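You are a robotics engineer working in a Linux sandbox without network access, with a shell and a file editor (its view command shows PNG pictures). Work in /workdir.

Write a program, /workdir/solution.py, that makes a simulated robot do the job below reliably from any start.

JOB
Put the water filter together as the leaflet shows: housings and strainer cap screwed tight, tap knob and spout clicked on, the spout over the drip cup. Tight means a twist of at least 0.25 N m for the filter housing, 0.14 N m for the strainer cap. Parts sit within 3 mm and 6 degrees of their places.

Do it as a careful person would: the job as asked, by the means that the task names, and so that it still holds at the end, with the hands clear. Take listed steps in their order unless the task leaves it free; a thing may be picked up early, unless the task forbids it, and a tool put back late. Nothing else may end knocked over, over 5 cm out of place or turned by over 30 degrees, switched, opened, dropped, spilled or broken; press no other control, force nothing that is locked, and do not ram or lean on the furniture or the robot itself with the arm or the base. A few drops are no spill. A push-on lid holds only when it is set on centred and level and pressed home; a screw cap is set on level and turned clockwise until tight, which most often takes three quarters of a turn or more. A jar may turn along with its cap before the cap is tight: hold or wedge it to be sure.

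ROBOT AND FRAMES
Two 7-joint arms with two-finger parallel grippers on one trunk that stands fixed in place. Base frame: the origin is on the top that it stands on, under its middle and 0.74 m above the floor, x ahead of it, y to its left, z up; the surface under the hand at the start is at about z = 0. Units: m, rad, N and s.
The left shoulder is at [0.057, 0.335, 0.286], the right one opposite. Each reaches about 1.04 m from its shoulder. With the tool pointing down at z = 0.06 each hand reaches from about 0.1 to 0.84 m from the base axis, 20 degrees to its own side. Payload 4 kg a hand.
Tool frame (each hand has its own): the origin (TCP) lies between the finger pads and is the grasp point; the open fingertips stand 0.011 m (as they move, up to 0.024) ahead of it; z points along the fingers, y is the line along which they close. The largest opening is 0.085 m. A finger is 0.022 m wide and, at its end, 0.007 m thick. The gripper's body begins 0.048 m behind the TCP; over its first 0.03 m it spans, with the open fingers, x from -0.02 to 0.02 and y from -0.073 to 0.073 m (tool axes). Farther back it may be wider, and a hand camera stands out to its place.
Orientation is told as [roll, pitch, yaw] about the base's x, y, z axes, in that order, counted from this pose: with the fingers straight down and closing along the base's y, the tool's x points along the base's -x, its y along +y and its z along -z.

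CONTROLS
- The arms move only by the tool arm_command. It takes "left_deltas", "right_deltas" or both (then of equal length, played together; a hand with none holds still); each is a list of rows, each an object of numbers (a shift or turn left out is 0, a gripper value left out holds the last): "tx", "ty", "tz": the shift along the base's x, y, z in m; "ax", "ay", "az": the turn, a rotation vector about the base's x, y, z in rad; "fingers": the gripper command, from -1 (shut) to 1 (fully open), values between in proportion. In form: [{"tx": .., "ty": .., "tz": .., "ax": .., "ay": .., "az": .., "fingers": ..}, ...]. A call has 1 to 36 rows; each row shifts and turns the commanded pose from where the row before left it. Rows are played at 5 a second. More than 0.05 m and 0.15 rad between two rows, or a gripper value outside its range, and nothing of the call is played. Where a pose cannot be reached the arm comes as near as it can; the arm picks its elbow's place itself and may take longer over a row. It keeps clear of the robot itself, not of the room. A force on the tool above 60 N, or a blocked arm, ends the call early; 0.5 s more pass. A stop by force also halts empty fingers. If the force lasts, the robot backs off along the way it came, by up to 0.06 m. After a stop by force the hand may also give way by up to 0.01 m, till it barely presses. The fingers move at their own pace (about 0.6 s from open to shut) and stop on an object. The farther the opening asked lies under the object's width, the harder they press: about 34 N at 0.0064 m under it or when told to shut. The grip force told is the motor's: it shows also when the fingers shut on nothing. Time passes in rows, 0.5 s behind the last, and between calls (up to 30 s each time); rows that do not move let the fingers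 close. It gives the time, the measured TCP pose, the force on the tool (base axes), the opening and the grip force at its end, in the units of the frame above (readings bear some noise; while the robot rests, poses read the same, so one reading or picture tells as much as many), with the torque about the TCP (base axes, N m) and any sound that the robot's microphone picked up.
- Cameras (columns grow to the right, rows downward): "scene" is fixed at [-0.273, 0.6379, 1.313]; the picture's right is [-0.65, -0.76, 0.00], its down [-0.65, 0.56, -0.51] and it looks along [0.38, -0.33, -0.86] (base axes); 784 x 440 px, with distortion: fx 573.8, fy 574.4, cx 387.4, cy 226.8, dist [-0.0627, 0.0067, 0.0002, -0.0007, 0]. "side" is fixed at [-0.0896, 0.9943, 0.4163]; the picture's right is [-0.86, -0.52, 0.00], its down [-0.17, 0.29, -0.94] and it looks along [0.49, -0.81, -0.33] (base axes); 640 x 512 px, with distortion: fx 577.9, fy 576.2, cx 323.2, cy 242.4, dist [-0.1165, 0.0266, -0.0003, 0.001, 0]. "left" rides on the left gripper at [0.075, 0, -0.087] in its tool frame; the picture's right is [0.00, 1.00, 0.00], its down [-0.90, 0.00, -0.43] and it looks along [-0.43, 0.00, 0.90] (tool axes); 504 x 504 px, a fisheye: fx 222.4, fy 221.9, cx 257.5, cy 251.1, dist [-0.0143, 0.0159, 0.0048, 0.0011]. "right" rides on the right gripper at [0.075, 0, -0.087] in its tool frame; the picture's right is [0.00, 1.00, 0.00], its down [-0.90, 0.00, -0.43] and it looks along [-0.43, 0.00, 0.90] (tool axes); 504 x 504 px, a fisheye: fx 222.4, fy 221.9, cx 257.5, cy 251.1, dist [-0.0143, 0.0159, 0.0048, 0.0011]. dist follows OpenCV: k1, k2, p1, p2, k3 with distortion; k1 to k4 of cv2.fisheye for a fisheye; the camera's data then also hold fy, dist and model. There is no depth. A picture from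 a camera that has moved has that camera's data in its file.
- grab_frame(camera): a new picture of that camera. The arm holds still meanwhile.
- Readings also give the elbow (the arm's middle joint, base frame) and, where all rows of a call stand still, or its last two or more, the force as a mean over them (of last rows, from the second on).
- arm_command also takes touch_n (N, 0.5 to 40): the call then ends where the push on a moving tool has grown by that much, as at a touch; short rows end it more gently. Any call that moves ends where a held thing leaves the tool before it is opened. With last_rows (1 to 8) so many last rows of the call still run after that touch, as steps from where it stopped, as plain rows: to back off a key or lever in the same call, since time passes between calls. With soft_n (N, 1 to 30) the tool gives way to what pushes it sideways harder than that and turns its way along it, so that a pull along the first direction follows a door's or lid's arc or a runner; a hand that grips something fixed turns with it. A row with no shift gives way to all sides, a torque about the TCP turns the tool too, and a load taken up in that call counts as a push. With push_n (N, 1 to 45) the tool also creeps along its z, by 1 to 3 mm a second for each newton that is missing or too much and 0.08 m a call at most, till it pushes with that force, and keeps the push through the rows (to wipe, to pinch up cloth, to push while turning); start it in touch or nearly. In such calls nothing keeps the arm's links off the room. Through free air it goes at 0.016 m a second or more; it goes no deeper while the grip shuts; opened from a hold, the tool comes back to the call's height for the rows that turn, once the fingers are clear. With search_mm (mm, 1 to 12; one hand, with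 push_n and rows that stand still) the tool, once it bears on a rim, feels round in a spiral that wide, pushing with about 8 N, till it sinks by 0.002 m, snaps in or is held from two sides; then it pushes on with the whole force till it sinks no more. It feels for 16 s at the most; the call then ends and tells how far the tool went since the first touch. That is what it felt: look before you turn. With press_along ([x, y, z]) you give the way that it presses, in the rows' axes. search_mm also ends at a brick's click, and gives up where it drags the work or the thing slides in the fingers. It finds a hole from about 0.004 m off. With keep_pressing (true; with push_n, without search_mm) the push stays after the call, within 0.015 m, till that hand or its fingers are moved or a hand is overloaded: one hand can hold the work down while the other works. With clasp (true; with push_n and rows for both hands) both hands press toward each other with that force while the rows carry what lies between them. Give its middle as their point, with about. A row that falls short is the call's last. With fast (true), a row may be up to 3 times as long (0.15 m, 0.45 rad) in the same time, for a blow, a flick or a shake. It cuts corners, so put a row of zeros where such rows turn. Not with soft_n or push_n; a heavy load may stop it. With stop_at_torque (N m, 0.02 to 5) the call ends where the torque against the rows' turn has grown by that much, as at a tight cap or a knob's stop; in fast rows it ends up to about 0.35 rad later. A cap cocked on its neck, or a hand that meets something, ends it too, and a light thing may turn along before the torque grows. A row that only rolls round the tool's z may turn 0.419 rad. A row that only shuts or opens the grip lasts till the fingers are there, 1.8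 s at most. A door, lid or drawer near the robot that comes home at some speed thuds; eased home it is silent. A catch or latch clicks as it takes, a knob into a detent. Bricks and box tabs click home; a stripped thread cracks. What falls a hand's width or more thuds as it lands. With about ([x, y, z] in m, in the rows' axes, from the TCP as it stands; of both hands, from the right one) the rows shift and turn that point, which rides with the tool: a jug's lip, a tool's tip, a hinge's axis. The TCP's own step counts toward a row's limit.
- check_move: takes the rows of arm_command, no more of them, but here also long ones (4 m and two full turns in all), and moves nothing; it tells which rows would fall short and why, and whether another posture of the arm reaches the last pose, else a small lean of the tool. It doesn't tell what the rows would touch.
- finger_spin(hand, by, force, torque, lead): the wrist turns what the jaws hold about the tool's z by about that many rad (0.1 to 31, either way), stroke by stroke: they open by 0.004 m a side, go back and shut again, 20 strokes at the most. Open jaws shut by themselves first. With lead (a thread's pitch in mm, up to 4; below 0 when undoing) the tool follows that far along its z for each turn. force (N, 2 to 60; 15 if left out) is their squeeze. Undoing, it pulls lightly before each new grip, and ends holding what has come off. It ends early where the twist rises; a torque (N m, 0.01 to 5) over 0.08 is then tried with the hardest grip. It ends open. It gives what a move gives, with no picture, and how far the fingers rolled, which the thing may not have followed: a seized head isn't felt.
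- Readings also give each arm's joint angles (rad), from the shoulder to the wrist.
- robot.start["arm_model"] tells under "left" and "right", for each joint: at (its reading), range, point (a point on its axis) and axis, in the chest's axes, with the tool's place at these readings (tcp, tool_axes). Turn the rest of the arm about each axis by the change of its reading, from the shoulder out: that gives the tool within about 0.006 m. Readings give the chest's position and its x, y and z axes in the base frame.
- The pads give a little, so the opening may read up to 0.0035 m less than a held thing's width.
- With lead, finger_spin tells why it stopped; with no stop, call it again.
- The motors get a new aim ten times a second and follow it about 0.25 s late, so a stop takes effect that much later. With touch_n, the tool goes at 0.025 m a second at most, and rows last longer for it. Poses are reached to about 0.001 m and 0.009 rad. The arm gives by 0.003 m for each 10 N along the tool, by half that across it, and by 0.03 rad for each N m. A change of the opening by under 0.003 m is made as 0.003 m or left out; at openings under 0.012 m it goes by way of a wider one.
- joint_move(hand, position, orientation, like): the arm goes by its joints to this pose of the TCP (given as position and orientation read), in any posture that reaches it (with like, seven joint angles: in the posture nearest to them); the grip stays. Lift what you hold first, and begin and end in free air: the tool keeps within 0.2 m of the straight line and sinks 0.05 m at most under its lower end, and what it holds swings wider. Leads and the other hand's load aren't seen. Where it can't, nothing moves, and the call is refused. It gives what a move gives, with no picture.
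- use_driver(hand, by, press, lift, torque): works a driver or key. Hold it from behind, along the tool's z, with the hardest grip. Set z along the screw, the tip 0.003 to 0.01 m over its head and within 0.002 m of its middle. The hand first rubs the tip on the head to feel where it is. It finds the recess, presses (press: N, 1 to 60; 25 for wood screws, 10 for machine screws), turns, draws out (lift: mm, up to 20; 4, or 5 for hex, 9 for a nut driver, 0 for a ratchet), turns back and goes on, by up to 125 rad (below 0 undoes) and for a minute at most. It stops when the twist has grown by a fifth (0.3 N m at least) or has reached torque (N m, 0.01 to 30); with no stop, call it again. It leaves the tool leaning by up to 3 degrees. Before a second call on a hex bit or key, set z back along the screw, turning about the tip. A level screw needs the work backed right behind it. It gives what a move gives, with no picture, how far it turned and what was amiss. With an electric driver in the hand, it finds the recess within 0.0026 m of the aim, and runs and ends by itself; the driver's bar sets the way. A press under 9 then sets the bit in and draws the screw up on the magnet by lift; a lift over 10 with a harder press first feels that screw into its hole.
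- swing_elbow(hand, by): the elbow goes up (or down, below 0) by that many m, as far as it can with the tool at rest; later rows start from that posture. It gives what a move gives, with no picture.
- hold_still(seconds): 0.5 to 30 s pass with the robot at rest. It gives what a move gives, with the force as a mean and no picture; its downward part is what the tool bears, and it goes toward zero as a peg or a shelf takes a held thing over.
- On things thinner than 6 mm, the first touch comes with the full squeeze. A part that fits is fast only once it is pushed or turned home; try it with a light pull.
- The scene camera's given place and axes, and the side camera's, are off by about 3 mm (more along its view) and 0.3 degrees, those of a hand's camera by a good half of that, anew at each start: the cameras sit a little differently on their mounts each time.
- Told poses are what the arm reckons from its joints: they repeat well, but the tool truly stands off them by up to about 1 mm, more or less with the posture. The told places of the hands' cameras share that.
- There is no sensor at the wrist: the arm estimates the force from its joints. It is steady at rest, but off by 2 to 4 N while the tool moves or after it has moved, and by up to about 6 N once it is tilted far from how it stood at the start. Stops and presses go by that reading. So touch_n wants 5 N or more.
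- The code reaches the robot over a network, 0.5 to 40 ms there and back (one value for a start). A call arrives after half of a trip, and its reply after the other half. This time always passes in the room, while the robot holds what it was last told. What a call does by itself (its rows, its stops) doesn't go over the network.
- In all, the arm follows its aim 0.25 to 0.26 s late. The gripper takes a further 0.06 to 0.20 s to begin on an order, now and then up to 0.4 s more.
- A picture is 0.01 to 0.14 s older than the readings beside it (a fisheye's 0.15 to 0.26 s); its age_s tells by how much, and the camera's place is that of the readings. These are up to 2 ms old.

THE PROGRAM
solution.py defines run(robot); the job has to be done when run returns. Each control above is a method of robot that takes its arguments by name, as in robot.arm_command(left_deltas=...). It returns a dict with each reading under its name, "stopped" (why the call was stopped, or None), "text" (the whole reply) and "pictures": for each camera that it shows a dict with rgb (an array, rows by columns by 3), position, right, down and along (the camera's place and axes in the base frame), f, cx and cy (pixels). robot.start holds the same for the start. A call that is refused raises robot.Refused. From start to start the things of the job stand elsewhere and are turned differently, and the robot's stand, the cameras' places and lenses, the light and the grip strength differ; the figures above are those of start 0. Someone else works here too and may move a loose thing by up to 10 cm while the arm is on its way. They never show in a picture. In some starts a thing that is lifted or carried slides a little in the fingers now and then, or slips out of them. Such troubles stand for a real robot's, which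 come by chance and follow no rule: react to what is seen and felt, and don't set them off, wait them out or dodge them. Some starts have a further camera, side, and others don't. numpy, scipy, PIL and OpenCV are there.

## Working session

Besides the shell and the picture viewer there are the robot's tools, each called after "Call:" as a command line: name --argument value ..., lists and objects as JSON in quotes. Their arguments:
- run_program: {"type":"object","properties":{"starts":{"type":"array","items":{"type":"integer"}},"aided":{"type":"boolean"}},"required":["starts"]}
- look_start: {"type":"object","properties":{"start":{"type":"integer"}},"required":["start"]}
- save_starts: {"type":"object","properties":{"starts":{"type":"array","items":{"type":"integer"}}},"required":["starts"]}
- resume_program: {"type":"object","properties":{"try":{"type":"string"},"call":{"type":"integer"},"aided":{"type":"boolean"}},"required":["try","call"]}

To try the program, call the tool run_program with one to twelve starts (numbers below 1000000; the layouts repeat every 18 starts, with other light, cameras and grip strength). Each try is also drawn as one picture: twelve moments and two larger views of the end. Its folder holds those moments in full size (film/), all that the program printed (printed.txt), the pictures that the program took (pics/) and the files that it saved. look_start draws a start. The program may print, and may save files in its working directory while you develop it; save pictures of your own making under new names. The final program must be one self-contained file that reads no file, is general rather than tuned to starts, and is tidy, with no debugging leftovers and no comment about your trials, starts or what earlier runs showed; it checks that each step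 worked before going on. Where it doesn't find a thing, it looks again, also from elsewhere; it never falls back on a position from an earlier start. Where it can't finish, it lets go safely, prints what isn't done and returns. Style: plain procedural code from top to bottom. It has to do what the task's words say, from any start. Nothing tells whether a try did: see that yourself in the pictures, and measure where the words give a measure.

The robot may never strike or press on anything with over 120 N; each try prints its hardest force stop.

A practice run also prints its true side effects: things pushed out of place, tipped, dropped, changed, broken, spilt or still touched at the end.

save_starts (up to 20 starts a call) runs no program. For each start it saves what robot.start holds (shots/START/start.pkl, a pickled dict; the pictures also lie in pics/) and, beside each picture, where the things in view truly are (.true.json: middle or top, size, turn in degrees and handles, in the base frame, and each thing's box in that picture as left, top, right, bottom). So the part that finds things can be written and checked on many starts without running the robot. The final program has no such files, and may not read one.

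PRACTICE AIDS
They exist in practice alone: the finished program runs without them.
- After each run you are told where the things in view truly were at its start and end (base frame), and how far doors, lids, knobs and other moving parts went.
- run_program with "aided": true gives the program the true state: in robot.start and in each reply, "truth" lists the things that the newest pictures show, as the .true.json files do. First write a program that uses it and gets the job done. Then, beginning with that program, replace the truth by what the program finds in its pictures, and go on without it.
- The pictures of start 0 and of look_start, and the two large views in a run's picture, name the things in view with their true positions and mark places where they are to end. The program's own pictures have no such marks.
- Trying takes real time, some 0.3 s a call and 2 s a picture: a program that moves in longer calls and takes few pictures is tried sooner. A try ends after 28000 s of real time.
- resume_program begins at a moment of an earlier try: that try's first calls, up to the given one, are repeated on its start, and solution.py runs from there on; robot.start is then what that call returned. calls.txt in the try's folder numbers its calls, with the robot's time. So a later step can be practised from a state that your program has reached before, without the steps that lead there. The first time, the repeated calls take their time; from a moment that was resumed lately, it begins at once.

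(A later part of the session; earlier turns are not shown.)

```bash
cd /workdir; cat src/c_vision.py src/d_find.py
```

```text
# ---------------------------------------------------------------- pictures

def eye(view):
    """The camera's pose, corrected for how it sits on its mount."""
    return view['told'] @ W['mount'][view['hand']]


def project(view, points):
    T = eye(view)
    x, y, z = np.moveaxis((points - T[:3, 3]) @ T[:3, :3], -1, 0)
    off = np.hypot(x, y) + 1e-9
    angle = np.minimum(np.arctan2(off, z), 1.5)
    scale = angle * np.polyval(view['lens'], angle ** 2) / off
    return np.stack([x * scale, y * scale], -1) * view['focus'] + view['middle']


def make_view(picture, hand, readings):
    """A picture with its camera's data, and with a fourth layer that is 0 where it shows the robot."""
    axes = Rotation.from_matrix(np.c_[picture['right'], picture['down'], picture['along']]).as_matrix()
    view = dict(hand=hand, told=pose(picture['position'], axes), lens=np.r_[picture['dist'][::-1], 1],
                focus=np.array([picture['f'], picture['fy']]), middle=np.array([picture['cx'], picture['cy']]) - .5)
    clear = np.zeros(picture['rgb'].shape[:2], np.uint8)
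    cv2.circle(clear, view['middle'].astype(int), int(.475 * len(clear)), 1, -1)
    around = unit(np.array([d for d in itertools.product((-1, 0, 1), repeat=3) if any(d)]))
    for arm in HANDS:
        width = max(readings[arm + '_gripper_width'], 0)
        balls = np.vstack([finger_balls(width), hand_balls(width)])
        balls = balls[balls[:, 2] > (-.09 if arm == hand else -1)]
        for centre, radius in zip(*robot_balls(arm, np.array(readings[arm + '_joint angles']), balls)):
            blot(clear, view, centre + (radius + .001) * around)
    for T, half in TRUNK:
        for z in np.linspace(-1, 1, 12):
            section = around * np.r_[half[[0, -2]], 0] + (0, 0, z * half[-1])
            blot(clear, view, carry(T, np.vstack([section, section + (0, 0, half[-1] / 6 * (z < 1))])))
    view['image'] = np.dstack([picture['rgb'], 255 * cv2.erode(clear, np.ones((3, 3)))])
    return view


def blot(mask, view, points):
    """Clears the part of the mask that a small convex body covers."""
    T = eye(view)
    if (unit(points - T[:3, 3]) @ T[:3, 2]).max() > .3:
        cv2.fillConvexPoly(mask, cv2.convexHull(project(view, points).round().astype(np.int32)), 0)


def pixels(view, where):
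    """The colours at these places in a picture, kept above 0, and how far they are clear of the robot."""
    values = cv2.remap(view['image'], where[..., 0], where[..., 1], cv2.INTER_LINEAR).astype(np.float32)
    return values[..., :3] + 10, values[..., 3] / 255


def sample(view, points):
    return pixels(view, project(view, points).astype(np.float32))


def guise(kind, T, camera):
    """The outline that suits this view: on a map, lying down, or with the strainer's hoops too close to tell apart."""
    sight, lying = camera - T[:3, 3], abs(T[2, 2]) < .75
    name = 'lying' if lying else 'outline'
    if kind == 'strainer':
        spacing = np.linalg.norm(np.cross(sight, T[:3, 2])) / (sight @ sight)
        name = 'mapped' if sight[2] > 9 and not lying else 'blurred' if spacing < 2 or sight @ sight > .35 ** 2 else name
    return KINDS[kind].get(name, KINDS[kind]['outline'])


def silhouette(kind, T, camera):
    """The edges of a thing as seen from there: their places, outward directions and colours."""
    rows = reframe(guise(kind, T, camera), T)
    back = unit(camera - rows[:, :3])
    facing = (rows[:, 6:9] * back).sum(1)
    shown = (rows[:, 15] > 0) | ((facing > 0) != ((rows[:, 9:12] * back).sum(1) > 0))
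    out = np.cross(rows[:, 3:6], back) * np.where((facing > 0) | (rows[:, 15] > 0), 1, -1)[:, None]
    shown &= np.linalg.norm(out, axis=1) > .3
    out = unit(out[shown])
    return rows[shown, :3] + out * rows[shown, 15:], out, rows[shown, 12:15]


def fall(thing, change, colour):
    """How much a change in the picture looks like leaving this colour.

    On chrome, and on a housing, which may be darker than a sunlit table, any change counts a little.
    """
    amount = (change * colour).sum(-1)
    return np.maximum(amount, 2 * np.abs(change[..., 2])) if thing['kind'] in ('spout', 'housing') else amount


def unhidden(points, camera, solids):
    line_of_sight = points[:, None] + np.geomspace(.006, .3, 22)[:, None] * unit(camera - points)[:, None]
    return (gap(line_of_sight, solids, .002) > .001).all(1)


def edges(thing, view, reach, others):
    """Looks across the thing's outline, reach pixels each way, for the edge in the picture.

    Gives for each point in plain sight its place, its outward direction, the size of a pixel there,
    how many pixels farther out the edge lies and how clear that edge is.
    """
    camera = eye(view)[:3, 3]
    points, out, colour = silhouette(thing['kind'], thing['pose'], camera)
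    distance = np.linalg.norm(camera - points, axis=1)
    own = [(thing['pose'] @ T, half) for T, half in KINDS[thing['kind']].get('opaque', ())]
    keep = unhidden(points, camera, others) & unhidden(points + .022 * unit(camera - points), camera, own) & (distance < .7)
    if not keep.any():
        return np.zeros((0, 3)), np.zeros((0, 3)), *np.zeros((3, 0))
    points, out, colour, pixel = points[keep], out[keep], colour[keep], np.maximum(distance[keep], .14) / view['focus'][0]
    steps = np.arange(-reach - 2, reach + 2.1, .5)
    across, clear = sample(view, points[:, None] + steps[:, None] * (out * pixel[:, None])[:, None])
    drop = fall(thing, np.log(across[:, :-6] / across[:, 6:]), colour[:, None])
    change = across[:, 1:-5] - across[:, 5:-1] + across[:, 2:-4] - across[:, 4:-2]
    steps = steps[3:-3]
    level = (across[:, 1:-7] + across[:, 7:-1]) / 2
    before, top, after = [fall(thing, part / level, colour[:, None]) for part in (change[:, :-2], change[:, 1:-1], change[:, 2:])]
    merit = (top >= np.maximum(before, after)) * np.minimum(top, 1.6) * (1 - .4 * (steps[1:-1] / reach) ** 2)
    i, at = np.arange(len(points)), merit.argmax(1)
    offset = steps[at + 1] + .25 * np.clip((after - before) / np.maximum(2 * top - before - after, 1e-6), -1, 1)[i, at]
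    clarity = np.clip(drop[i, at + 1], 0, 1) * (merit[i, at] > 0) * clear[i, at + 1] * clear[i, at + 7]
    keep = clear[:, len(steps) // 2 - 1:len(steps) // 2 + 8].min(1) > .99
    return points[keep], out[keep], pixel[keep], offset[keep], clarity[keep]


def normal_equations(thing, view, reach, others, centre):
    """Least-squares terms for a shift of the thing and a turn about the centre.

    Wild points count little, and so does an offset that all edges share, since blur can cause that.
    """
    points, out, pixel, offset, clarity = edges(thing, view, reach, others)
    J = np.hstack([out, np.cross(points - centre, out)]) / pixel[:, None]
    weight = clarity ** 2 / (1 + (offset / (.35 * reach)) ** 2)
    weighted = J.T * weight - np.outer(weight @ J, weight) / (weight.sum() + 10)
    return weighted @ J, weighted @ offset


def fit(thing, views, spread, others=(), reaches=(5, 4, 3, 2, 2), frame=None):
    """Moves the thing onto its outline in the pictures, and gives how well it then matches (0 to 1).

    spread tells how far it may be off: shifts along and turns about the axes of frame.
    """
    frame = pose(thing['pose'][:3, 3]) if frame is None else frame
    centre, axes = frame[:3, 3], np.kron(np.eye(2), frame[:3, :3])
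    stiffness = axes @ np.diag(1 / np.square(spread)) @ axes.T
    moved = np.zeros(6)
    for reach in reaches:
        terms = [normal_equations(thing, view, reach, others, centre) for view in views]
        step = np.linalg.solve(stiffness + sum(t[0] for t in terms), sum(t[1] for t in terms) - stiffness @ moved)
        thing['pose'] = pose(centre + step[:3], turn(step[3:])) @ shifted(thing['pose'], -centre)
        centre, moved = centre + step[:3], moved + step
    return match(thing, views, others)


def match(thing, views, others=()):
    """The share of the thing's outline that the pictures bear out; what is hardly seen gets little."""
    found = seen = 0
    for view in views:
        _, _, pixel, offset, clarity = edges(thing, view, 2, others)
        weight = np.minimum(1, .0015 / pixel) ** 2
        found += (weight * clarity * np.exp(-(offset / 1.8) ** 2)).sum()
        seen += weight.sum()
    return found / (seen + 6)


def in_sight(thing, view, others):
    """The share of the thing's outline that this picture could show."""
    return len(edges(thing, view, 2, others)[0]) / (len(silhouette(thing['kind'], thing['pose'], eye(view)[:3, 3])[0]) + 1)


def right_way_round(thing, views, others):
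    """Above 0 if the pictures show the part's hollow end, which is dark in its middle, at the end where it should be."""
    spec, T, total = KINDS[thing['kind']], thing['pose'], 0
    mouth, hole, least = spec['mouth']
    radii = np.array([.4 * hole, .6 * hole + .4 * spec['radius']])
    for view, end in itertools.product(views, (1, -1)):
        face = carry(T, radii[:, None, None] * (spin(Z, circle(12)) @ X) + end * spec['half'] * Z)
        camera = eye(view)[:3, 3]
        colours, clear = sample(view, face)
        shown = (clear.min(0) > .99) & unhidden(face[1], camera, others)
        if end * T[:3, 2] @ unit(camera - face[0, 0]) > (.7 if thing['kind'] == 'housing' else .35) and shown.sum() > 6:
            inner, outer = np.median(colours[:, shown, 2], axis=1)
            total += end * mouth * np.clip(np.log(outer / inner) / least - 1, -1, 1)
    return total


def calibrate(thing, spread, views, others):
    """Finds how the hand cameras sit on their mounts, from views of one thing from many sides."""
    stiffness = np.diag(1 / np.square(np.r_[spread, np.tile((.001, .001, .002, .002, .002, .002), 2)]))
    moved = np.zeros(18)
    for hand, at in zip(HANDS, (6, 12)):
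        moved[at:at + 6] = np.r_[W['mount'][hand][:3, 3], turn_between(np.eye(3), W['mount'][hand][:3, :3])]
    for reach in (4, 3, 2, 2, 2):
        A, b = stiffness.copy(), -stiffness @ moved
        centre = thing['pose'][:3, 3]
        for view in views:
            H, g = normal_equations(thing, view, reach, others, centre)
            R, lever = eye(view)[:3, :3], centre - eye(view)[:3, 3]
            J, at = np.eye(6, 18), 6 + 6 * HANDS.index(view['hand'])
            J[:, at:at + 6] = -np.block([[R, np.cross(R.T, lever).T], [np.zeros((3, 3)), R]])
            A, b = A + J.T @ H @ J, b + J.T @ g
        step = np.linalg.solve(A, b)
        moved += step
        thing['pose'] = pose(centre + step[:3], turn(step[3:6]) @ thing['pose'][:3, :3])
        for hand in {view['hand'] for view in views}:
            at = 6 + 6 * HANDS.index(hand)
            W['mount'][hand] = pose(moved[at:at + 3], turn(moved[at + 3:at + 6]))


# ---------------------------------------------------------------- finding things

# How far a thing may be off, along and about x, y and z, as it stands, lies or leans on something.
STANDING, LYING, ASKEW = (.02, .02, .0002, .0005, .0005, .3), (.02, .02, .001, .015, .015, .3), (.02, .02, .005, .15, .15, .3)


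def top_view(scan, height, cell):
    """The scanned area as seen from straight above, sharp for what lies at this height."""
    key = round(height / .006), cell
    if key not in scan['maps']:
        low, high = scan['area']
        cells = np.ceil((high - low) / cell / 6).astype(int)
        x, y = np.meshgrid(*[low[i] + (np.arange(cells[i]) * 6 + 2.5) * cell for i in (0, 1)], indexing='ij')
        points = np.stack([x, y, np.full_like(x, key[0] * .006)], -1)
        size = tuple(6 * cells[::-1])
        total, weights = 0, 1e-9
        for view in scan['views']:
            camera = eye(view)[:3, 3]
            sight = points[:, :, None] + np.linspace(.04, .7, 8)[:, None] * (camera - points)[:, :, None]
            weight = (gap(sight, scan['screens'], .002) > 0).all(-1) * unit(camera - points)[..., 2] ** 5
            where = cv2.resize(project(view, points).astype(np.float32), size)
            flat, clear = pixels(view, where)
            weight = cv2.resize(weight.astype(np.float32), size) * clear * cv2.blur(clear, (9, 9)) ** 4
            if weight.max() > 0:
                usual = np.median(flat[::4, ::4][weight[::4, ::4] >= .2 * weight[::4, ::4].max()], 0)
                total, weights = total + np.log(flat / usual) * weight[..., None], weights + weight[..., None]
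        scan['maps'][key] = cv2.GaussianBlur(total / weights, (0, 0), .6)
    return scan['maps'][key]


def ridges(flat):
    """How much each place stands out as a thin streak, as a chrome tube does on any ground."""
    disc = cv2.getStructuringElement(cv2.MORPH_ELLIPSE, (7, 7))
    return np.minimum(np.maximum(*[cv2.morphologyEx(flat @ np.float32(colour), cv2.MORPH_TOPHAT, disc) for colour in (PALE, (2, -4, 2))]), .5)


def candidates(kind, stances, scan, cell, count, taken=()):
    """The most likely poses of a thing in the scanned area; stances are its poses at x = y = 0."""
    shape = np.array(top_view(scan, 0, cell).shape[:2])
    best, which, levels = np.full(shape, -9, np.float32), np.zeros(shape, int), {}
    border = int(.36 / cell)
    places = np.dstack([*(scan['area'][0][:, None, None] + cell * np.indices(shape)), np.zeros(shape)])
    unknown = gap(places + .013 * Z, solids_of(W['things'], SEARCH_ORDER) + TRUNK, .01) > .006
    for n, stance in enumerate(stances):
        points, out, colours = silhouette(kind, stance, np.array([.001, .002, 50]))
        chosen = np.linspace(0, len(points) - 1, min(len(points), 60)).astype(int)
        total = np.zeros(shape, np.float32)
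        for point, way, colour in zip(points[chosen], out[chosen], colours[chosen]):
            key = round(point[2] / .006), tuple(colour)
            if key not in levels:
                flat = top_view(scan, point[2], cell)
                level = ridges(flat) * unknown if kind == 'spout' else flat @ colour.astype(np.float32)
                levels[key] = np.pad(level, border, 'edge')
            (a, b), (c, d) = [border + np.round(point[:2] / cell + by * way[:2]).astype(int) for by in (-.8, 1.6)]
            drop = levels[key][a:a + shape[0], b:b + shape[1]] - levels[key][c:c + shape[0], d:d + shape[1]]
            total += np.clip(drop, -.3, .8, out=drop)
        total /= len(chosen) + 1
        which[total > best] = n
        best = np.maximum(best, total)
    best[gap(places + stances[0][:3, 3], taken, .006) < .005] = -9
    found = []
    for _ in range(count):
        i, j = np.unravel_index(best.argmax(), shape)
        if best[i, j] > .08:
            found.append(shifted(stances[which[i, j]], places[i, j]))
        cv2.circle(best, (int(j), int(i)), 8, -9, -1)
    return found
def make_scan(views, low, high):
    return dict(views=views, area=np.array([low, high], float), maps={}, screens=solids_of(W['things'], ['leaflet']))


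def things_of(kind):
    return [thing for thing in W['things'] if thing['kind'] == kind]


def covers(thing, p, margin=0.):
    """Whether a point lies over the base or a tray."""
    half = KINDS[thing['kind']]['solids'][0][1]
    return (np.abs((p - thing['pose'][:3, 3]) @ thing['pose'][:3, :2]) < half[:2] + margin).all()


def floor_under(p):
    return max([0] + [height for kind, height in (('tray', .004), ('base', DECK)) for t in things_of(kind) if covers(t, p)])


def find_large(kind, scan, yaws, count=1):
    found = []
    for T in candidates(kind, pose(R=spin(Z, yaws)), scan, .005, count + 3):
        thing = dict(kind=kind, pose=T)
        thing['match'] = fit(thing, scan['views'], STANDING, scan['screens'], (8, 6, 5, 4, 3, 2))
        found.append(thing)
    kept = []
    for thing in sorted(found, key=lambda t: -t['match']):
        if thing['match'] > .25 and all(np.linalg.norm(thing['pose'][:3, 3] - t['pose'][:3, 3]) > .2 for t in kept):
            kept.append(thing)
    return kept[:count]


def find_table(scan):
    """The table's two corners: on each side, the first long straight edge on the way out from the robot."""
    flat = top_view(scan, 0, .005)
    grid = [scan['area'][0, axis] + .005 * np.arange(flat.shape[axis]) for axis in (0, 1)]
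    inner = np.array([(-.03, -.5), (.62, .38)])
    corners = np.zeros((2, 2))
    for axis, other, share in ((0, 1, 65), (1, 0, 35)):
        band = np.moveaxis(flat, axis, 0)[:, (grid[other] > inner[0, other]) & (grid[other] < inner[1, other])]
        step, where = np.percentile(np.abs(band[2:] - band[:-2]).sum(-1), share, axis=1), grid[axis][1:-1]
        for side, beyond in enumerate((inner[0, axis] - where, where - inner[1, axis])):
            strength = step * (beyond > 0)
            corners[side, axis] = where[np.argmin(np.where(strength > .4 * strength.max(), beyond, 9))]
    return corners


def stances_of(kind):
    """The ways a part can rest on a level surface at height 0, in groups that are searched together."""
    spec, yaws = KINDS[kind], spin(Z, circle(64))
    if kind == 'ring':
        return [pose((0, 0, .0105))[None], pose((0, 0, .0025))[None]]
    if kind == 'spout':
        return [pose(R=yaws @ spin(Y, -.035)), pose((0, 0, .011), np.vstack([yaws @ spin(X, way * 1.62) for way in (1, -1)]))]
    return [pose((0, 0, spec['half']))[None], pose((0, 0, spec['radius']), yaws[:32:2] @ spin(Y, np.pi / 2))]


def leaning_spouts():
    """The ways the spout can hang from the base with its bend on the table."""
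    R = np.vstack([spin(Z, circle(40)) @ spin(X, way * 1.87) @ spin(Z, roll) for way in (1, -1) for roll in (-.45, 0, .45)])
    return raised(pose(R=R), .006 - (GOOSENECK @ R[:, 2].T).min(0))


def views_near(views, p):
    """The nearest few pictures in which the robot does not hide this place."""
    def remoteness(view):
        return np.linalg.norm(eye(view)[:3, 3] - p) + 1 - sample(view, p[None, None])[1][0, 0]
    return sorted(views, key=remoteness)[:5]


def core(thing):
    """Points well inside the thing."""
    if thing['kind'] == 'ring':
        return carry(thing['pose'], spin(Z, circle(12)) @ X * .025)
    return np.vstack([carry(T, np.outer(np.linspace(-.8, .8, 5) * half[-1], Z)) for T, half in solids_of([thing])])


def middle(thing):
    return core(thing).mean(0)


def bottom(kind, T):
    """The height of a part's lowest point at this pose."""
    return min(S[2, 3] - abs(S[2, 2]) * half[1] - np.hypot(*S[2, :2]) * half[0] for S, half in solids_of([dict(kind=kind, pose=T)]))


def settle(thing, views, others, reaches=(4, 3, 2, 2)):
    """Fits a resting part to the pictures, trying also the ways of resting that look much like this one."""
    kind, T = thing['kind'], thing['pose']
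    if kind != 'spout' and abs(T[2, 2]) < .5 and not thing.get('askew'):
        T = pose(T[:3, 3], turn(np.cross(T[:3, 2], unit(T[:3, 2] * (1, 1, 0)))) @ T[:3, :3])
    options = [dict(thing, pose=T)] + [dict(thing, pose=T @ FLIP)] * (kind == 'housing')
    if kind == 'strainer':
        options += [dict(kind=kind, pose=shifted(stance, (*T[:2, 3], floor_under(T[:3, 3]))), askew=False)
                    for group in stances_of(kind) for stance in group[::2]]
    for option in options:
        spread = ASKEW if option.get('askew') else STANDING if abs(option['pose'][2, 2]) > .9 else LYING
        option['match'] = fit(option, views, spread, others, reaches, pose(middle(option)))
    best = max(options, key=lambda option: option['match'])
    if kind == 'housing':
        # Its two ends differ little, so what earlier pictures showed still counts for half.
        lead = thing.get('lead', 0) / 2 + options[0]['match'] - options[1]['match'] + .15 * right_way_round(options[0], views, others)
        best = dict(options[int(lead < 0)], lead=min(abs(lead), .2))
    elif 'mouth' in KINDS[kind] and right_way_round(best, views, others) < 0:
        best['pose'] = best['pose'] @ FLIP
        best['match'] = match(best, views, others)
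    thing.update(best)


def try_askew(thing, views, others):
    """Lets the part leave its level rest, if the pictures clearly show it leaning on something or raised."""
    free = dict(thing, askew=True)
    for reaches in ((7, 5, 4), (4, 3, 2, 2)):
        settle(free, views, others, reaches)
    tilt = np.arccos(min(1, abs(free['pose'][:3, 2] @ thing['pose'][:3, 2])))
    differs = thing['kind'] == 'spout' or tilt > .09 or middle(free)[2] > middle(thing)[2] + .004
    sunk = min(map(floor_under, core(free))) - bottom(free['kind'], free['pose'])
    if free['match'] > thing['match'] + .04 and differs and sunk < (.006 if thing['kind'] == 'spout' and tilt > .09 else .002):
        thing.update(free)


def screens(without=None):
    """What can hide a thing from a camera."""
    return solids_of([thing for thing in W['things'] if thing is not without and thing['kind'] not in ('tray', 'rails')])


def stands_at(thing, seat):
    """Whether a part stands on this seat, however it is turned."""
    T = np.linalg.inv(W['base']['pose'] @ seat) @ thing['pose']
    return np.hypot(*T[:2, 3]) < .005 and abs(T[2, 3]) < .013 and abs(T[2, 2]) > .93


def light_in_neck(views):
    """For each picture that looks into the neck, how light it is there beside the deck: an empty neck is dark."""
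    ring, others = spin(Z, circle(8)) @ X, solids_of(W['things'], ['cap', 'housing', 'spout', 'leaflet'])
    points = carry(W['base']['pose'], np.array([(*NECK, .06) + .003 * ring, (*NECK, DECK) + .026 * ring]))
    shares = []
    for view in views:
        camera = eye(view)[:3, 3]
        colours, clear = sample(view, points)
        if unit(camera - points[0, 0])[2] > .8 and clear[0].min() > .99 and unhidden(points[0], camera, others).all():
            shares.append(np.median(colours[0, :, 1]) / np.median(colours[1, :, 1]))
    return shares


def within(thing, area):
    points = core(thing)
    return (np.abs(points[:, :2] - area.mean(0)) < np.ptp(area, axis=0) / 2).all() and points[:, 2].min() > 0


def has_room(thing):
    """Whether a part would be on its seat there, or clear of all that is known."""
    seated = any(stands_at(thing, seat) for kind, _, seat in STEPS if kind == thing['kind'])
    return ((seated or gap(core(thing), screens() + TRUNK).min() > .001)
            and all(apart(thing['pose'], known['pose']) > .015 for known in things_of(thing['kind'])))


def doubts(thing):
    """How often a part of this kind was thought to be here and did not turn out to be."""
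    return sum(gone['kind'] == thing['kind'] and apart(gone['pose'], thing['pose']) < .012 for gone in W['gone'])


def guesses_for(kind, scan, count):
    """Poses in which a part may be found, in rounds: on the table, on the base and, for the spout, between the two."""
    solids = screens() + TRUNK
    for floor in (.002, DECK):
        poses = [T for stances in stances_of(kind) for T in candidates(kind, raised(stances, floor), scan, .0025, count, solids)]
        poses = [raised(T, floor_under(T[:3, 3]) - floor) for T in poses if abs(floor_under(T[:3, 3]) - floor) < .01]
        if floor == DECK:
            poses += [W['base']['pose'] @ seat for name, _, seat in STEPS if name == kind]
        elif kind == 'spout':
            poses += [tray['pose'] @ pose(R=spin(Z, yaw)) @ SPOUT_ON_TRAY for tray in things_of('tray') for yaw in (0, np.pi)]
        yield poses
    if kind == 'spout':
        yield candidates(kind, leaning_spouts(), scan, .0025, count, solids)


def find_parts(kind, scan, count, share):
    """Adds up to so many parts of one kind to the known things, if their match is this share of a sure one."""
    found = []
    for poses in guesses_for(kind, scan, 3 * count + 7) if count else ():
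        fitted, others = [dict(kind=kind, pose=T) for T in poses], screens() + TRUNK
        for thing in fitted:
            settle(thing, views_near(scan['views'], middle(thing)), others)
        for rank, thing in enumerate(sorted(fitted, key=lambda t: -t['match'])):
            if rank < count + 2 or (kind == 'spout' and abs(thing['pose'][2, 2]) < .9):
                try_askew(thing, views_near(scan['views'], middle(thing)), others)
            thing['match'] -= .15 * max(0, doubts(thing) - (thing['match'] > KINDS[kind]['sure']))
        for thing in sorted(fitted, key=lambda t: -t['match']):
            likely = thing['match'] > share * KINDS[kind]['sure'] and within(thing, scan['area'])
            if len(found) < count and likely and has_room(thing):
                found.append(thing)
                W['things'].append(thing)
        if len(found) == count:
            return found
    if kind == 'strainer' and count and min(light_in_neck(scan['views']), default=0) > .6:
        found = [dict(kind=kind, pose=W['base']['pose'] @ seat) for name, _, seat in STEPS if name == kind]
        W['things'] += found
    return found
```

```bash
cd /workdir; cat src/e_move.py src/g_plan.py
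```

```text
# ---------------------------------------------------------------- moving

PARK = np.array([0, -.25, 0, 1, 0, 1.9, 0])
# Hands and loads travel at this height or above, well clear of any loose part.
HIGH = .15
# The last look at a part is taken from this far back along the fingers.
NEAR = .05


def call(control, **arguments):
    """Works one of the robot's controls, keeps its readings and tells whether it ran to its end."""
    W['now'] = getattr(W['robot'], control)(**arguments)
    return not W['now']['stopped']


def other(hand):
    return HANDS[hand == 'left']


def joints(hand):
    return np.array(W['now'][hand + '_joint angles'])


def width(hand):
    return W['now'][hand + '_gripper_width']


def tool(hand):
    R = Rotation.from_euler('xyz', W['now'][hand + '_orientation']).as_matrix()
    return pose(W['now'][hand + '_position'], R @ DOWN)


def play(hand, rows, **options):
    return all(call('arm_command', **{hand + '_deltas': rows[i:i + 36]}, **options) for i in range(0, len(rows), 36))


def fingers(opening):
    return [{'fingers': float(np.clip(2 * opening / OPEN - 1, -1, 1))}]


def rows_of(shift, twist, step):
    count = max(1, int(np.ceil(np.linalg.norm(shift) / step)), int(np.ceil(np.linalg.norm(twist) / .141)))
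    return [dict(zip(('tx', 'ty', 'tz', 'ax', 'ay', 'az'), (np.r_[shift, twist] / count).tolist()))] * count


def line(hand, T, step=.03, told=None, **options):
    """Goes straight to the pose; told is the pose last commanded, for when a load has bent the arm away from it."""
    here = tool(hand) if told is None else told
    return play(hand, rows_of(T[:3, 3] - here[:3, 3], turn_between(here[:3, :3], T[:3, :3]), step), **options)


def feel(hand, T, step=.005, force=7, near=.002):
    """Goes straight toward the pose until something is touched, and gives how far it stays short."""
    left = apart(tool(hand), T)
    for _ in range(4):
        arrived = line(hand, T, step, touch_n=force)
        before, left = left, apart(tool(hand), T)
        if arrived or left < near or before - left < .001:
            break
    return left


def arm_solids(hand, q):
    T, elbow = forward(hand, q)
    wrist = backed(T, WRIST)[:3, 3]
    return [rod(W['arm'][hand]['shoulder'], elbow, .065), rod(elbow, wrist, .06), rod(wrist, backed(T, -.025)[:3, 3], .1)]


def walls():
    """The walls to the right of the table and ahead of it."""
    (_, right), (front, _) = W['table']
    return [box((0, right - .505, 0), (2, .5, 2)), box((front + .512, 0, 0), (.5, 2, 2))]


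def room(without=None):
    """All that stands still: the trunk, the things, the walls, the table and whatever may lie beyond its left edge."""
    return (TRUNK + solids_of([thing for thing in W['things'] if thing is not without]) + walls()
            + [box((0, 0, -.5), (2, 2, .5)), box((0, W['table'][1, 1] + .53, 0), (2, .5, .1))])


def clearance(hand, q, balls, solids):
    centres, radii = robot_balls(hand, q, balls)
    return gap(centres, solids, .085) - radii


def load():
    return next((thing for thing in W['things'] if 'held' in thing), None)


def load_balls():
    """Balls, in the tool frame, that cover the part in the hand."""
    held = [dict(kind=load()['kind'], pose=load()['held'])] if load() else []
    return [np.c_[carry(T, np.outer(np.linspace(-1, 1, 6) * max(half[1] - half[0] / 2, 0), Z)), [half[0]] * 6]
            for T, half in solids_of(held)]


def effort_of(hand, way):
    """How long a way through these joint angles takes; a load is better not carried higher than need be."""
    return (np.abs(np.diff(way, axis=0)).max(1) + .3).sum() + (6 * forward(hand, way)[0][:, 2, 3].max() if load() else 0)


def route(hand, goal):
    """The quickest clear way to these joint angles, as a list of joint angles, or None."""
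    start, shoulder = joints(hand), W['arm'][hand]['shoulder']
    balls = np.vstack([finger_balls(max(width(hand), 0)), hand_balls(max(width(hand), 0)), *load_balls()])
    tallest = .115 if things_of('leaflet') else .28
    solids = room(load()) + arm_solids(other(hand), joints(other(hand))) + [box((0, 0, 0), (2, 2, tallest))]
    ends = np.array([start, goal])
    end_poses, end_room = forward(hand, ends)[0], clearance(hand, ends, balls, solids).min(1)
    stops = []
    for q, T in zip(ends, end_poses):
        out = (backed(T, WRIST)[:3, 3] - shoulder) * (1, 1, 0)
        lifts = [up * Z + pull * (.42 * unit(out) - out) for up, pull in ((.07, 0), (.16, 0), (.12, .6), (.26, 1))]
        above, slack = inverse(hand, shifted(np.array([T] * len(lifts)), np.array(lifts)))
        above[:, 6] = q[6]
        stops.append([None, *above[slack > .03]])
    hubs = [None] + [np.r_[pan, lean, 0, bend, 0, np.pi - lean - bend, (start[6] + goal[6]) / 2]
                     for pan in (start[0], (start[0] + goal[0]) / 2, goal[0], 0) for lean, bend in ((.2, 1.8), (.2, 1.5), (-.1, 1.5))]
    ways = [[q for q in (start, a, hub, b, goal) if q is not None] for a, hub, b in itertools.product(stops[0], hubs, stops[1])]
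    known, best, least = {}, None, .012
    for way in sorted(ways, key=lambda way: effort_of(hand, np.array(way))):
        lack = 0
        for a, b in zip(way, way[1:]):
            key = a.tobytes(), b.tobytes()
            if key not in known and lack < least:
                q = np.linspace(a, b, 4 + int(np.abs(b - a)[:6].max() / .04 + abs(b - a)[6] / .15))
                wanted = (end_room - .3 * np.abs(end_room) + .2 * apart(forward(hand, q)[0][:, None], end_poses)).min(1)
                known[key] = (np.minimum(wanted, .02) - clearance(hand, q, balls, solids).min(1)).max()
            lack = max(lack, known.get(key, 0))
        if lack <= 0:
            return way[1:]
        if lack < least:
            best, least = way[1:], lack
    return best


def swing(hand, goal):
    """Goes by the joints, in pieces so short that the tool neither sinks nor strays on them."""
    for pieces in range(1, 8):
        q = np.linspace(joints(hand), goal, 8 * pieces + 1)
        path = forward(hand, q)[0]
        parts = np.array([path[i:i + 9, :3, 3] for i in range(0, 8 * pieces, 8)])
        if ((parts[:, ::8, 2].min(1) - parts[:, :, 2].min(1)).max() < .03
                and np.linalg.norm(parts[:, 4] - parts[:, ::8].mean(1), axis=1).max() < .12):
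            break
    return all(call('joint_move', hand=hand, position=T[:3, 3].tolist(), like=like.tolist(),
                    orientation=Rotation.from_matrix(T[:3, :3] @ DOWN).as_euler('xyz').tolist())
               for T, like in zip(path[8::8], q[8::8]))


def travel_by_joints(hand, goal):
    if np.abs(goal - joints(hand)).max() < .08 and apart(forward(hand, goal)[0], tool(hand)) < .002:
        return True
    for _ in range(2):
        way = route(hand, goal)
        try:
            return way is not None and all(swing(hand, q) for q in way)
        except W['robot'].Refused:
            # A load close to the robot's body has to be drawn clear of it first.
            if tool(hand)[0, 3] > .3 or not line(hand, shifted(tool(hand), (.06, 0, .04))):
                break
    return False


def park(hand):
    return np.abs(joints(hand) - PARK).max() < .2 or travel_by_joints(hand, PARK)


def travel(hand, T):
    """Brings the tool to a pose high over the table, with the other arm out of the way."""
    goal, slack = inverse(hand, T)
    return slack > 0 and park(other(hand)) and travel_by_joints(hand, goal)


def look(hand):
    call('hold_still', seconds=.5)
    return make_view(W['robot'].grab_frame(camera=hand)['pictures'][hand], hand, W['now'])


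# ---------------------------------------------------------------- choosing grips

def grips_of(kind):
    """The ways to hold a part: tool poses in its frame, the width between the pads, and how poor each hold is."""
    spec, grips = KINDS[kind], []
    if kind == 'ring':
        for side, roll, pitch, depth in itertools.product((1, -1), np.arange(-3, 4) * .14, (0, .14, -.14), (.003, .0018)):
            T = backed(pose((0, side * .025, 0), spin(X, roll) @ spin(Y, pitch) @ DOWN), tip(.006) - depth)
            grips.append((T, .007, 2 * abs(roll) + 4 * abs(pitch) + 1.2 * (depth < .002)))
    else:
        balls = np.vstack([finger_balls(spec['opening']), hand_balls(spec['opening'])])
        tilts = np.radians([0] + [way * tilt for tilt in (10, 20, 30, 38, 46, 55, 72, 90) for way in (1, -1)])
        depths = (-.004, .001, .006) if spec['opening'] < .04 else (.005, .011)
        places = [(low, high, across, z) for low, high, across in spec['holds'] for z in np.arange(high - .003, low + .007, -.005)]
        for (low, high, across, place), tilt, depth in itertools.product(places, tilts, depths):
            for yaw in [0] if kind != 'spout' else circle(2 if across < .015 else 4):
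                T = backed(pose(place * Z, spin(Z, yaw) @ spin(Y, tilt) @ DOWN), tip(across) - depth)
                x, _, z = carry(np.linalg.inv(T), np.outer(np.arange(low + .0005, high, .001), Z)).T
                contact = .001 * ((np.abs(x) < .0105) & (z < tip(across) - .0005)).sum()
                if contact > .006 and (gap(carry(T, balls[:, :3]), spec['solids']) > balls[:, 3]).all():
                    grips.append((T, across, 2 * max(0, 1 - contact / .018) + .5 * (kind == 'spout') * (yaw < 3 or across > .015)))
        if kind in ('housing', 'cap', 'knob', 'cup'):
            grips += [(FLIP @ T, across, poor) for T, across, poor in grips if -.9 < T[2, 2] < -.1]
    return [np.array(column) for column in zip(*grips)]


def unfitness(kind, grips):
    """How badly each grip serves for fitting the part.

    What clicks on needs a straight push, and a long part that the camera sees end on may swing unnoticed.
    """
    if kind in CLICKS:
        return 7 * (1 + grips[:, 2, 2])
    sight = np.arccos(np.abs(unit(carry(grips, [CAMERA])[:, 0])[:, 2]))
    return 8 * np.maximum(0, 1 - sight / .42) * (KINDS[kind]['half'] > .04)


def turns_of(kind, count=36):
    """The turns that leave a part looking the same."""
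    turns = pose(R=spin(Z, circle(1 if kind == 'spout' else count)))
    return np.vstack([turns, FLIP @ turns]) if 'either_way' in KINDS[kind] else turns


def over(T):
    """The pose at the height of travel from which the tool comes to T: down first, then along its fingers."""
    near = backed(T, NEAR)
    return raised(near, np.maximum(0, HIGH - backed(near, -.024)[..., 2, 3]))


def lift_of(kind, T):
    """How far a part at this pose is raised to come to the height of travel."""
    return max(.04, HIGH - bottom(kind, T))


def rate(hand, thing, tools, lift, opening=None, margin=1.):
    """How awkward it is to grip or let go of the part with the tool at each of these poses; inf where it cannot be done.

    margin scales the room that is asked for: plans get all of it, so that they survive small corrections.
    """
    spec, flat = KINDS[thing['kind']], tools.reshape(-1, 4, 4)
    shut = opening or (.006 if thing['kind'] == 'ring' else spec['holds'][0][2])
    opening = opening or spec['opening']
    pads = np.vstack([finger_balls(opening), finger_balls(shut)[:4], finger_balls(shut)[13:17]])
    balls = np.vstack([pads, hand_balls(opening)])
    solids = room(thing) + arm_solids(other(hand), PARK)
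    index = np.flatnonzero(flat[:, 2, 2] < -.5)
    T = flat[index]
    path = np.array([T, backed(T, .02), backed(T, NEAR), over(T), raised(T, .3 * lift), raised(T, lift)])
    q, slack = inverse(hand, path)
    good = (slack.min(0) > .04 * margin) & (np.abs(q - q[0])[..., 4:].max((0, 2)) < 1)
    tight = np.ones((2, len(T)))
    for step in q:
        room_left = clearance(hand, step[good], balls, solids)
        tight[:, good] = np.minimum(tight[:, good], [room_left[:, :len(pads)].min(1), room_left[:, len(pads):].min(1)])
        good &= (tight[0] > .0015 * margin - .0012 * (thing['kind'] == 'ring')) & (tight[1] > .004 * margin)
    cost = .8 * np.arccos(np.clip(-T[:, 2, 2], -1, 1)) + .06 * np.abs(q[0, :, 6])
    for weight, amount, enough in ((1.2, tight[0], .006), (1.5, tight[1], .02), (1, slack.min(0), .3), (.7, np.abs(q[..., 5]).min(0), .45)):
        cost += weight * np.maximum(0, 1 - amount / enough)
    for failed_hand, failed in W['failed']:
        cost += 2 * ((failed_hand == hand) & (apart(T, failed) < .03) & ((T[:, :3, :3] * failed[:3, :3]).sum((1, 2)) > 2.8))
    costs = np.full(len(flat), np.inf)
    costs[index[good]] = cost[good]
    return costs.reshape(tools.shape[:-2])


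def rate_site(hand, thing, T, grips, margin=1.):
    """For each grip, the cost and the tool's pose at the best turn of the part, when it is at T."""
    tools = (T @ turns_of(thing['kind']))[None] @ grips[:, None]
    costs = rate(hand, thing, tools, lift_of(thing['kind'], T), margin=margin)
    return costs.min(1), tools[np.arange(len(grips)), costs.argmin(1)]


def on_base(seat):
    """A pose on the base, which is taken to stand level."""
    T = W['base']['pose']
    return pose((T @ seat)[:3, 3], spin(Z, np.arctan2(T[1, 0], T[0, 0])) @ seat[:3, :3])


def free_spots(thing, lying, count):
    """Poses in which a part can be put down on its way: on the bare table, or for an upright spout loosely in its socket."""
    spec = KINDS[thing['kind']]
    if thing['kind'] == 'spout' and not lying:
        spots = [on_base(pose((*SPOUT_SOCKET, .0375), spin(Z, yaw))) for yaw in circle(12)]
        others = solids_of([t for t in W['things'] if t is not thing and t is not W['base']])
        return [T for T in spots if gap(core(dict(thing, pose=T)), others).min() > .02]
    x, y = np.meshgrid(np.arange(.12, W['table'][1, 0] - .1, .02), np.arange(W['table'][0, 1] + .15, W['table'][1, 1] - .07, .02))
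    places = np.stack([x, y, np.full_like(x, .005)], -1).reshape(-1, 3)
    solids = TRUNK + solids_of([t for t in W['things'] if t is not thing])
    reach = np.abs([np.linalg.norm((places - W['arm'][hand]['shoulder'])[:, :2], axis=1) - .46 for hand in HANDS])
    merit = gap(places, solids, .08) - (.2 * np.maximum(0, reach - .18) + .02 * reach).sum(0)
    stances = [pose(spec['half'] * Z)] if not lying else pose(spec['radius'] * Z, spin(Z, circle(6)) @ spin(Y, np.pi / 2))
    if thing['kind'] == 'spout':
        stances = stances_of('spout')[1][::8] @ pose((.02, 0, -.07))
    spots = []
    for _ in range(count):
        place = places[merit.argmax()] * (1, 1, 0)
        merit[np.linalg.norm(places - place, axis=1) < .1] = -9
        spots += [shifted(stance, place) for stance in stances]
    return [T for T in spots if gap(core(dict(thing, pose=T)) * (1, 1, 0) + .005 * Z, solids).min() > spec['radius'] + .02]


def can_shift(thing, way, solids):
    """Whether a part can go this way from where it rests without running into anything."""
    room_left = gap(core(thing) + np.linspace(0, 1, 9)[:, None, None] * way, solids).min(1)
    return room_left.min() > min(room_left[0], KINDS[thing['kind']]['radius']) - .004


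def plan_move(thing, goal):
    """The cost, hand, tool pose and width for picking a part up, and the spot to put it down on first, if it needs one."""
    kind = thing['kind']
    grips, widths, poor = grips_of(kind)
    poor = np.array([poor + .25 * (hand != W['hand']) for hand in HANDS])

    def rated(T):
        return [np.array(column) for column in zip(*[rate_site(hand, thing, T, grips) for hand in HANDS])]

    picks, tools = rated(thing['pose'])
    if not np.isfinite(picks.min()) or not can_shift(thing, .12 * Z, screens(thing)):
        return None
    ends = rated(raised(goal, LET_GO.get(kind, 0)))[0] + unfitness(kind, grips)
    spots, first = [None], np.zeros(ends.shape, int)
    for lying in (False, True)[:1 + (kind != 'ring')]:
        if (poor + picks + ends).min() < 3.5 + 2.5 * lying:
            break
        for spot in free_spots(thing, lying, 3 if lying else 5):
            there = rated(spot)[0]
            by_spot = there + (poor + there + ends).min() + .5
            first[by_spot < ends], ends = len(spots), np.minimum(ends, by_spot)
            spots.append(spot)
    cost = poor + picks + ends
    best = np.unravel_index(cost.argmin(), cost.shape)
    return (cost[best], HANDS[best[0]], tools[best], widths[best[1]], spots[first[best]]) if np.isfinite(cost[best]) else None


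def nudges(thing):
    """The ways to push or roll a part: where the fingertips start, their stroke, how far the part goes, and whether it rolls."""
    spec, T = KINDS[thing['kind']], thing['pose']
    centre, radius, axis = T[:3, 3], spec['radius'], unit(T[:3, 2] * (1, 1, 0))
    ways, behind, low = spin(Z, circle(12)) @ X, radius, bottom(thing['kind'], T) + min(.006, spec['half'])
    if thing['kind'] == 'spout':
        centre = centre + .037 * T[:3, 2]
    elif abs(T[2, 2]) < .7:
        ways, behind = (axis, -axis), spec['half']
        for way, count in itertools.product(np.outer((.7, -.7), radius * np.cross(Z, axis)), (1, 2)):
            yield centre + (radius + .003) * Z - (count - 1) * way, 2 * count * way, count * way, True
    for way, length in itertools.product(ways, (.02, .04)):
        yield np.r_[centre[:2], low] - (behind + .015) * way, (length + .006) * way, length * way, False


def plan_nudge(thing):
    """The hand, its pose, its stroke and whether that rolls the part, to bring it to where fingers fit around it; or None."""
    leans = [np.eye(3)] + [turn(lean * axis) for lean in (.3, .55, .8) for axis in spin(Z, circle(12)) @ X]
    tips = backed(pose(R=np.vstack([lean @ spin(Z, circle(24)) @ DOWN for lean in leans])), tip(0))
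    tips = raised(tips, -carry(tips, finger_balls(0)[:, :3])[..., 2].min(1))
    grips, options = grips_of(thing['kind'])[0], []
    for start, stroke, way, rolling in nudges(thing):
        moved, tools = dict(thing, pose=shifted(thing['pose'], way)), shifted(tips, start)
        if within(moved, W['table']) and can_shift(thing, way, room(thing)):
            gripping = min(rate_site(hand, thing, moved['pose'], grips)[0].min() for hand in HANDS)
            for hand in HANDS:
                # A copy is rated at the start, so that the part itself counts as being in the way there.
                cost = np.max([rate(hand, part, shifted(tools, share * stroke), .04, .001)
                               for part, share in ((dict(thing), 0), (thing, .5), (thing, 1))], 0)
                cost += min(gripping, 9) - 20 * gap(core(moved), screens(thing) + TRUNK + walls()).min()
                options.append((cost.min(), hand, tools[cost.argmin()], stroke, rolling))
    cost, *plan = min(options, key=lambda option: option[0], default=[np.inf])
    return plan if np.isfinite(cost) else None


def plan_twist(thing, grip, opening, strokes):
    """The hand, first tool pose and length of stroke for turning clockwise over a part on the base, or None.

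    The hand leans only where it cannot reach upright.
    """
    for leans in ([0], [.2, -.2], [.4, -.4]):
        options = []
        for hand, lean in itertools.product(HANDS, leans):
            tools = thing['pose'] @ pose(R=spin(Z, -circle(72))) @ raised(grip @ pose(R=spin(Y, lean)), .009 * abs(lean))
            cost = rate(hand, thing, tools, .04, opening)
            for stroke in strokes:
                worst = np.max([np.roll(cost, -i) for i in range(stroke // 5 + 1)], 0)
                options.append((worst.min() + 200 / stroke + .5 * (hand != W['hand']), hand, tools[worst.argmin()], np.radians(stroke)))
        cost, *plan = min(options, key=lambda option: option[0])
        if np.isfinite(cost):
            return plan
    return None
```

```bash
cd /workdir; cat src/h_look.py
```

```text
# ---------------------------------------------------------------- keeping track of things

# Places and headings of the left hand for looking over the table; the right hand mirrors them.
LOOKOUTS = [[(.35, .15, .33, -1.57), (.24, .08, .33, -2.6), (.5, .1, .35, 0),
             (.48, .38, .35, .3), (.33, .4, .33, 1.57), (.16, .46, .42, 2.9)],
            [(.3, .42, .33, 2.2), (.45, .4, .33, 1), (.42, .25, .33, -.5), (.3, .02, .33, -1.2), (.2, .15, .33, -2.9)]]
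# The plainest parts are sought first, so that the others are not mistaken for them.
SEARCH_ORDER = ('carbon cartridge', 'mineral cartridge', 'knob', 'ring', 'cap', 'spout',
                'sediment cartridge', 'housing', 'cup', 'strainer')


def lookouts(hand, tour):
    side = W['arm'][hand]['side']
    return [pose((x, side * y, z), spin(Z, np.pi + side * heading) @ DOWN) for x, y, z, heading in LOOKOUTS[tour]]


def look_around(hand, place):
    """Pictures of one place from three sides, taken by turning the hand about its own axis as near to it as is safe."""
    shoulder = W['arm'][hand]['shoulder'] * (1, 1, 0)
    balls = np.vstack([finger_balls(OPEN), hand_balls(OPEN), *load_balls()])
    for inward, height in itertools.product((0, .06, .12, .18), (.2, .26, .33)):
        out = (place + inward * unit((.25, -.1, 0) - place)) * (1, 1, 0) - shoulder
        q = inverse(hand, pose(shoulder + unit(out) * np.clip(np.linalg.norm(out), .27, .6) + height * Z, DOWN))[0]
        goals = np.array([np.r_[q[:6], roll * np.sign(joints(hand)[6] + 1e-6)] for roll in (2.1, 0, -2.1)])
        if clearance(hand, goals, balls, room(load())).min() > .02:
            return [look(hand) for goal in goals if park(other(hand)) and travel_by_joints(hand, goal)]
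    return []


def forget(things):
    W['things'] = [thing for thing in W['things'] if not any(thing is gone for gone in things)]


def loose_parts():
    return [thing for thing in W['things'] if thing['kind'] in SEARCH_ORDER and 'seat' not in thing and 'held' not in thing]


def missing(kind):
    return sum(step[0] == kind for step in STEPS) - len(things_of(kind))


def move_base(T):
    W['base']['pose'] = T
    for thing in W['things']:
        if 'seat' in thing:
            thing['pose'] = T @ thing['seat']


def find_base(scan):
    found = find_large('base', scan, circle(120))
    if found and 'base' not in W:
        W['base'] = found[0]
        W['things'] += found
        calibrate(W['base'], STANDING, scan['views'], scan['screens'])
    elif found:
        move_base(found[0]['pose'])
    return bool(found)


def sits(thing, views):
    """Whether the pictures show a part on its seat and the right way up, as far as they can show it."""
    seen, others, views = dict(thing), screens(thing), views_near(views, middle(thing))
    if thing['kind'] == 'strainer':
        return np.median(light_in_neck(views) or [1]) > .52
    views = [view for view in views if in_sight(thing, view, others) > .3]
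    if not views:
        return True
    share = fit(seen, views, (.002, .002, .001, .005, .005, .005), others) / KINDS[thing['kind']]['sure']
    flipped = 'mouth' in KINDS[thing['kind']] and right_way_round(seen, views, others) < 0
    return share > .7 and apart(seen['pose'], thing['pose']) < .005 and not flipped


def check_seats(views):
    """Forgets the parts that only rested on their seats and are no longer there."""
    forget([thing for thing in W['things'] if 'seat' in thing and 'fast' not in thing and not sits(thing, views)])


def survey(views=()):
    """Finds everything afresh, and looks from other places and right up to the edges if something stays unseen."""
    views = list(views)
    for tour, margin in enumerate((.025, -.005)):
        for hand in (W['hand'], other(W['hand'])):
            if width(hand) > .02:
                play(hand, fingers(0))
            views += [look(hand) for T in lookouts(hand, tour) if travel(hand, T)]
            W['hand'] = hand
        if not things_of('leaflet'):
            W['things'] += find_large('leaflet', make_scan(views, (.3, -.5), (.9, .4)), np.arange(-.3, .31, .03))
            W['table'] = find_table(make_scan(views, (-.22, -1), (.86, .86)))
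        scan = make_scan(views, W['table'][0] + margin, W['table'][1] - margin)
        if not find_base(scan):
            continue
        forget(things_of('tray'))
        scan['maps'].clear()
        W['things'] += find_large('tray', scan, circle(120)[:60], 2)
        check_seats(views)
        for thing in loose_parts():
            settle(thing, views_near(views, middle(thing)), screens(thing))
            if thing['match'] < KINDS[thing['kind']]['sure']:
                forget([thing])
        for share in (1, .7):
            for kind in SEARCH_ORDER:
                find_parts(kind, scan, missing(kind), share)
        for ring in things_of('ring'):
            note_rails(ring)
        if not any(missing(kind) for kind in SEARCH_ORDER):
            break


def note_rails(ring):
    """A ring that lies raised on a tray rests on two rails."""
    for tray in things_of('tray'):
        if covers(tray, ring['pose'][:3, 3]) and ring['pose'][2, 3] > .012:
            forget([rails for rails in things_of('rails') if apart(rails['pose'], ring['pose']) < .04])
            W['things'].append(dict(kind='rails', pose=pose((*ring['pose'][:2, 3], 0), tray['pose'][:3, :3])))


def find_again(thing):
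    """Seeks a part that is no longer where it was: nearby first, then all over the table."""
    forget([thing])
    place = middle(thing)
    low, high = np.maximum(place[:2] - .19, W['table'][0] + .025), np.minimum(place[:2] + .19, W['table'][1] - .025)
    W['hand'] = min(HANDS, key=lambda hand: np.linalg.norm(place - W['arm'][hand]['shoulder']) + .1 * (hand != W['hand']))
    views = look_around(W['hand'], place)
    if len(views) < 2 or not find_parts(thing['kind'], make_scan(views, low, high), 1, 1):
        survey(views)


def follow_base(view, around, least=.42):
    """Fits the base to a picture, most closely around one place on it; False if it is not where it was."""
    base = dict(kind='base', pose=on_base(np.eye(4)))
    base['pose'][2, 3], others = 0, screens(W['base'])
    if fit(base, [view], (.01, .01, .0007, .003, .003, .05), others, (7, 5, 3, 2, 2), pose(around)) < least:
        return in_sight(base, view, others) < .12
    move_base(base['pose'])
    return True


def find_base_again(hand):
    views = []
    for T in sorted(lookouts(hand, 0), key=lambda T: apart(T, W['base']['pose']))[:4]:
        views += [look(hand)] if travel(hand, T) else []
    centre = W['base']['pose'][:2, 3]
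    return find_base(make_scan(views, centre - .35, centre + .35))


def follow_parts(view, target):
    """Fits the loose parts around the target to a picture, and gives the first that is not where it was.

    A part that was missed here before and then found again from several sides is taken on trust.
    """
    for thing in sorted(loose_parts(), key=lambda thing: apart(thing['pose'], target['pose'])):
        others, seen = screens(thing), dict(thing)
        if thing is target or (apart(thing['pose'], target['pose']) < .16 and in_sight(thing, view, others) > .7):
            settle(seen, [view], others, (7, 5, 3, 2, 2))
            share = seen['match'] / KINDS[thing['kind']]['sure']
            if share > (.6 if thing is target else .9):
                thing.update(seen)
                if thing['kind'] == 'ring':
                    note_rails(thing)
            elif (share < .3 or thing is target) and not doubts(thing):
                return thing
    return None


def follow_load(thing, hand, view):
    """Fits the held part to a picture. It may have slid down or swung between the pads, but that has to show clearly."""
    T, kind = tool(hand), thing['kind']
    pads, others, sure = backed(T, -.015), screens(thing), KINDS[kind]['sure']
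    turns = {'ring': (.1, .05, .05), 'spout': (.03, .03, .05)}.get(kind, (.004, .03, .004))
    thing['pose'] = T @ thing['gripped']
    options, shown = [(max(.5 * sure, match(thing, [view], others)), thing['pose'])], in_sight(thing, view, others) + .01
    downs = unit(-np.array([T[2, :3], thing['gripped'][:3, :3] @ thing['taken from'][2, :3]]) * (1, 0, 1))
    slides = [0 * Z] + [length * down for down in downs[:1 + (downs[0] @ downs[1] < .95)] for length in (.006, .011, .016)]
    for slide, angle in itertools.product(slides, (0, .15, -.15, .35, -.35)):
        slid = dict(thing, pose=shifted(thing['pose'], T[:3, :3] @ slide))
        seen = dict(thing, pose=pads @ pose(R=spin(X if kind == 'ring' else Y, angle)) @ np.linalg.inv(pads) @ slid['pose'])
        share = fit(seen, [view], (.001, .001, .001, *turns), others, (7, 5, 3, 2, 2), pads)
        # A pose gains nothing by hiding the edges that do not match.
        share -= max(0, share - .4 * sure) * max(0, 1 - in_sight(seen, view, others) / shown)
        moved = np.linalg.norm(core(seen) - core(slid), axis=1).max()
        options.append((share - .1 * slide.any() - .3 * moved / (moved + .008), seen['pose']))
        if len(options) == 2 and options[1][0] > .9 * sure:
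            break
    thing['pose'] = max(options, key=lambda option: option[0])[1]
    thing['held'] = np.linalg.inv(T) @ thing['pose']


def calibrate_hand(hand):
    """Looks at the base from all round, once for each hand, which shows exactly where its camera sits."""
    if hand in W['calibrated']:
        return
    views, base, before = look_around(hand, W['base']['pose'][:3, 3]), dict(W['base']), dict(W['mount'])
    calibrate(base, (.02, .02, .0003, .005, .005, .1), views, screens(W['base']))
    if len(views) == 3 and match(base, views, screens(W['base'])) > .3:
        W['calibrated'].add(hand)
    else:
        W['mount'] = before
```

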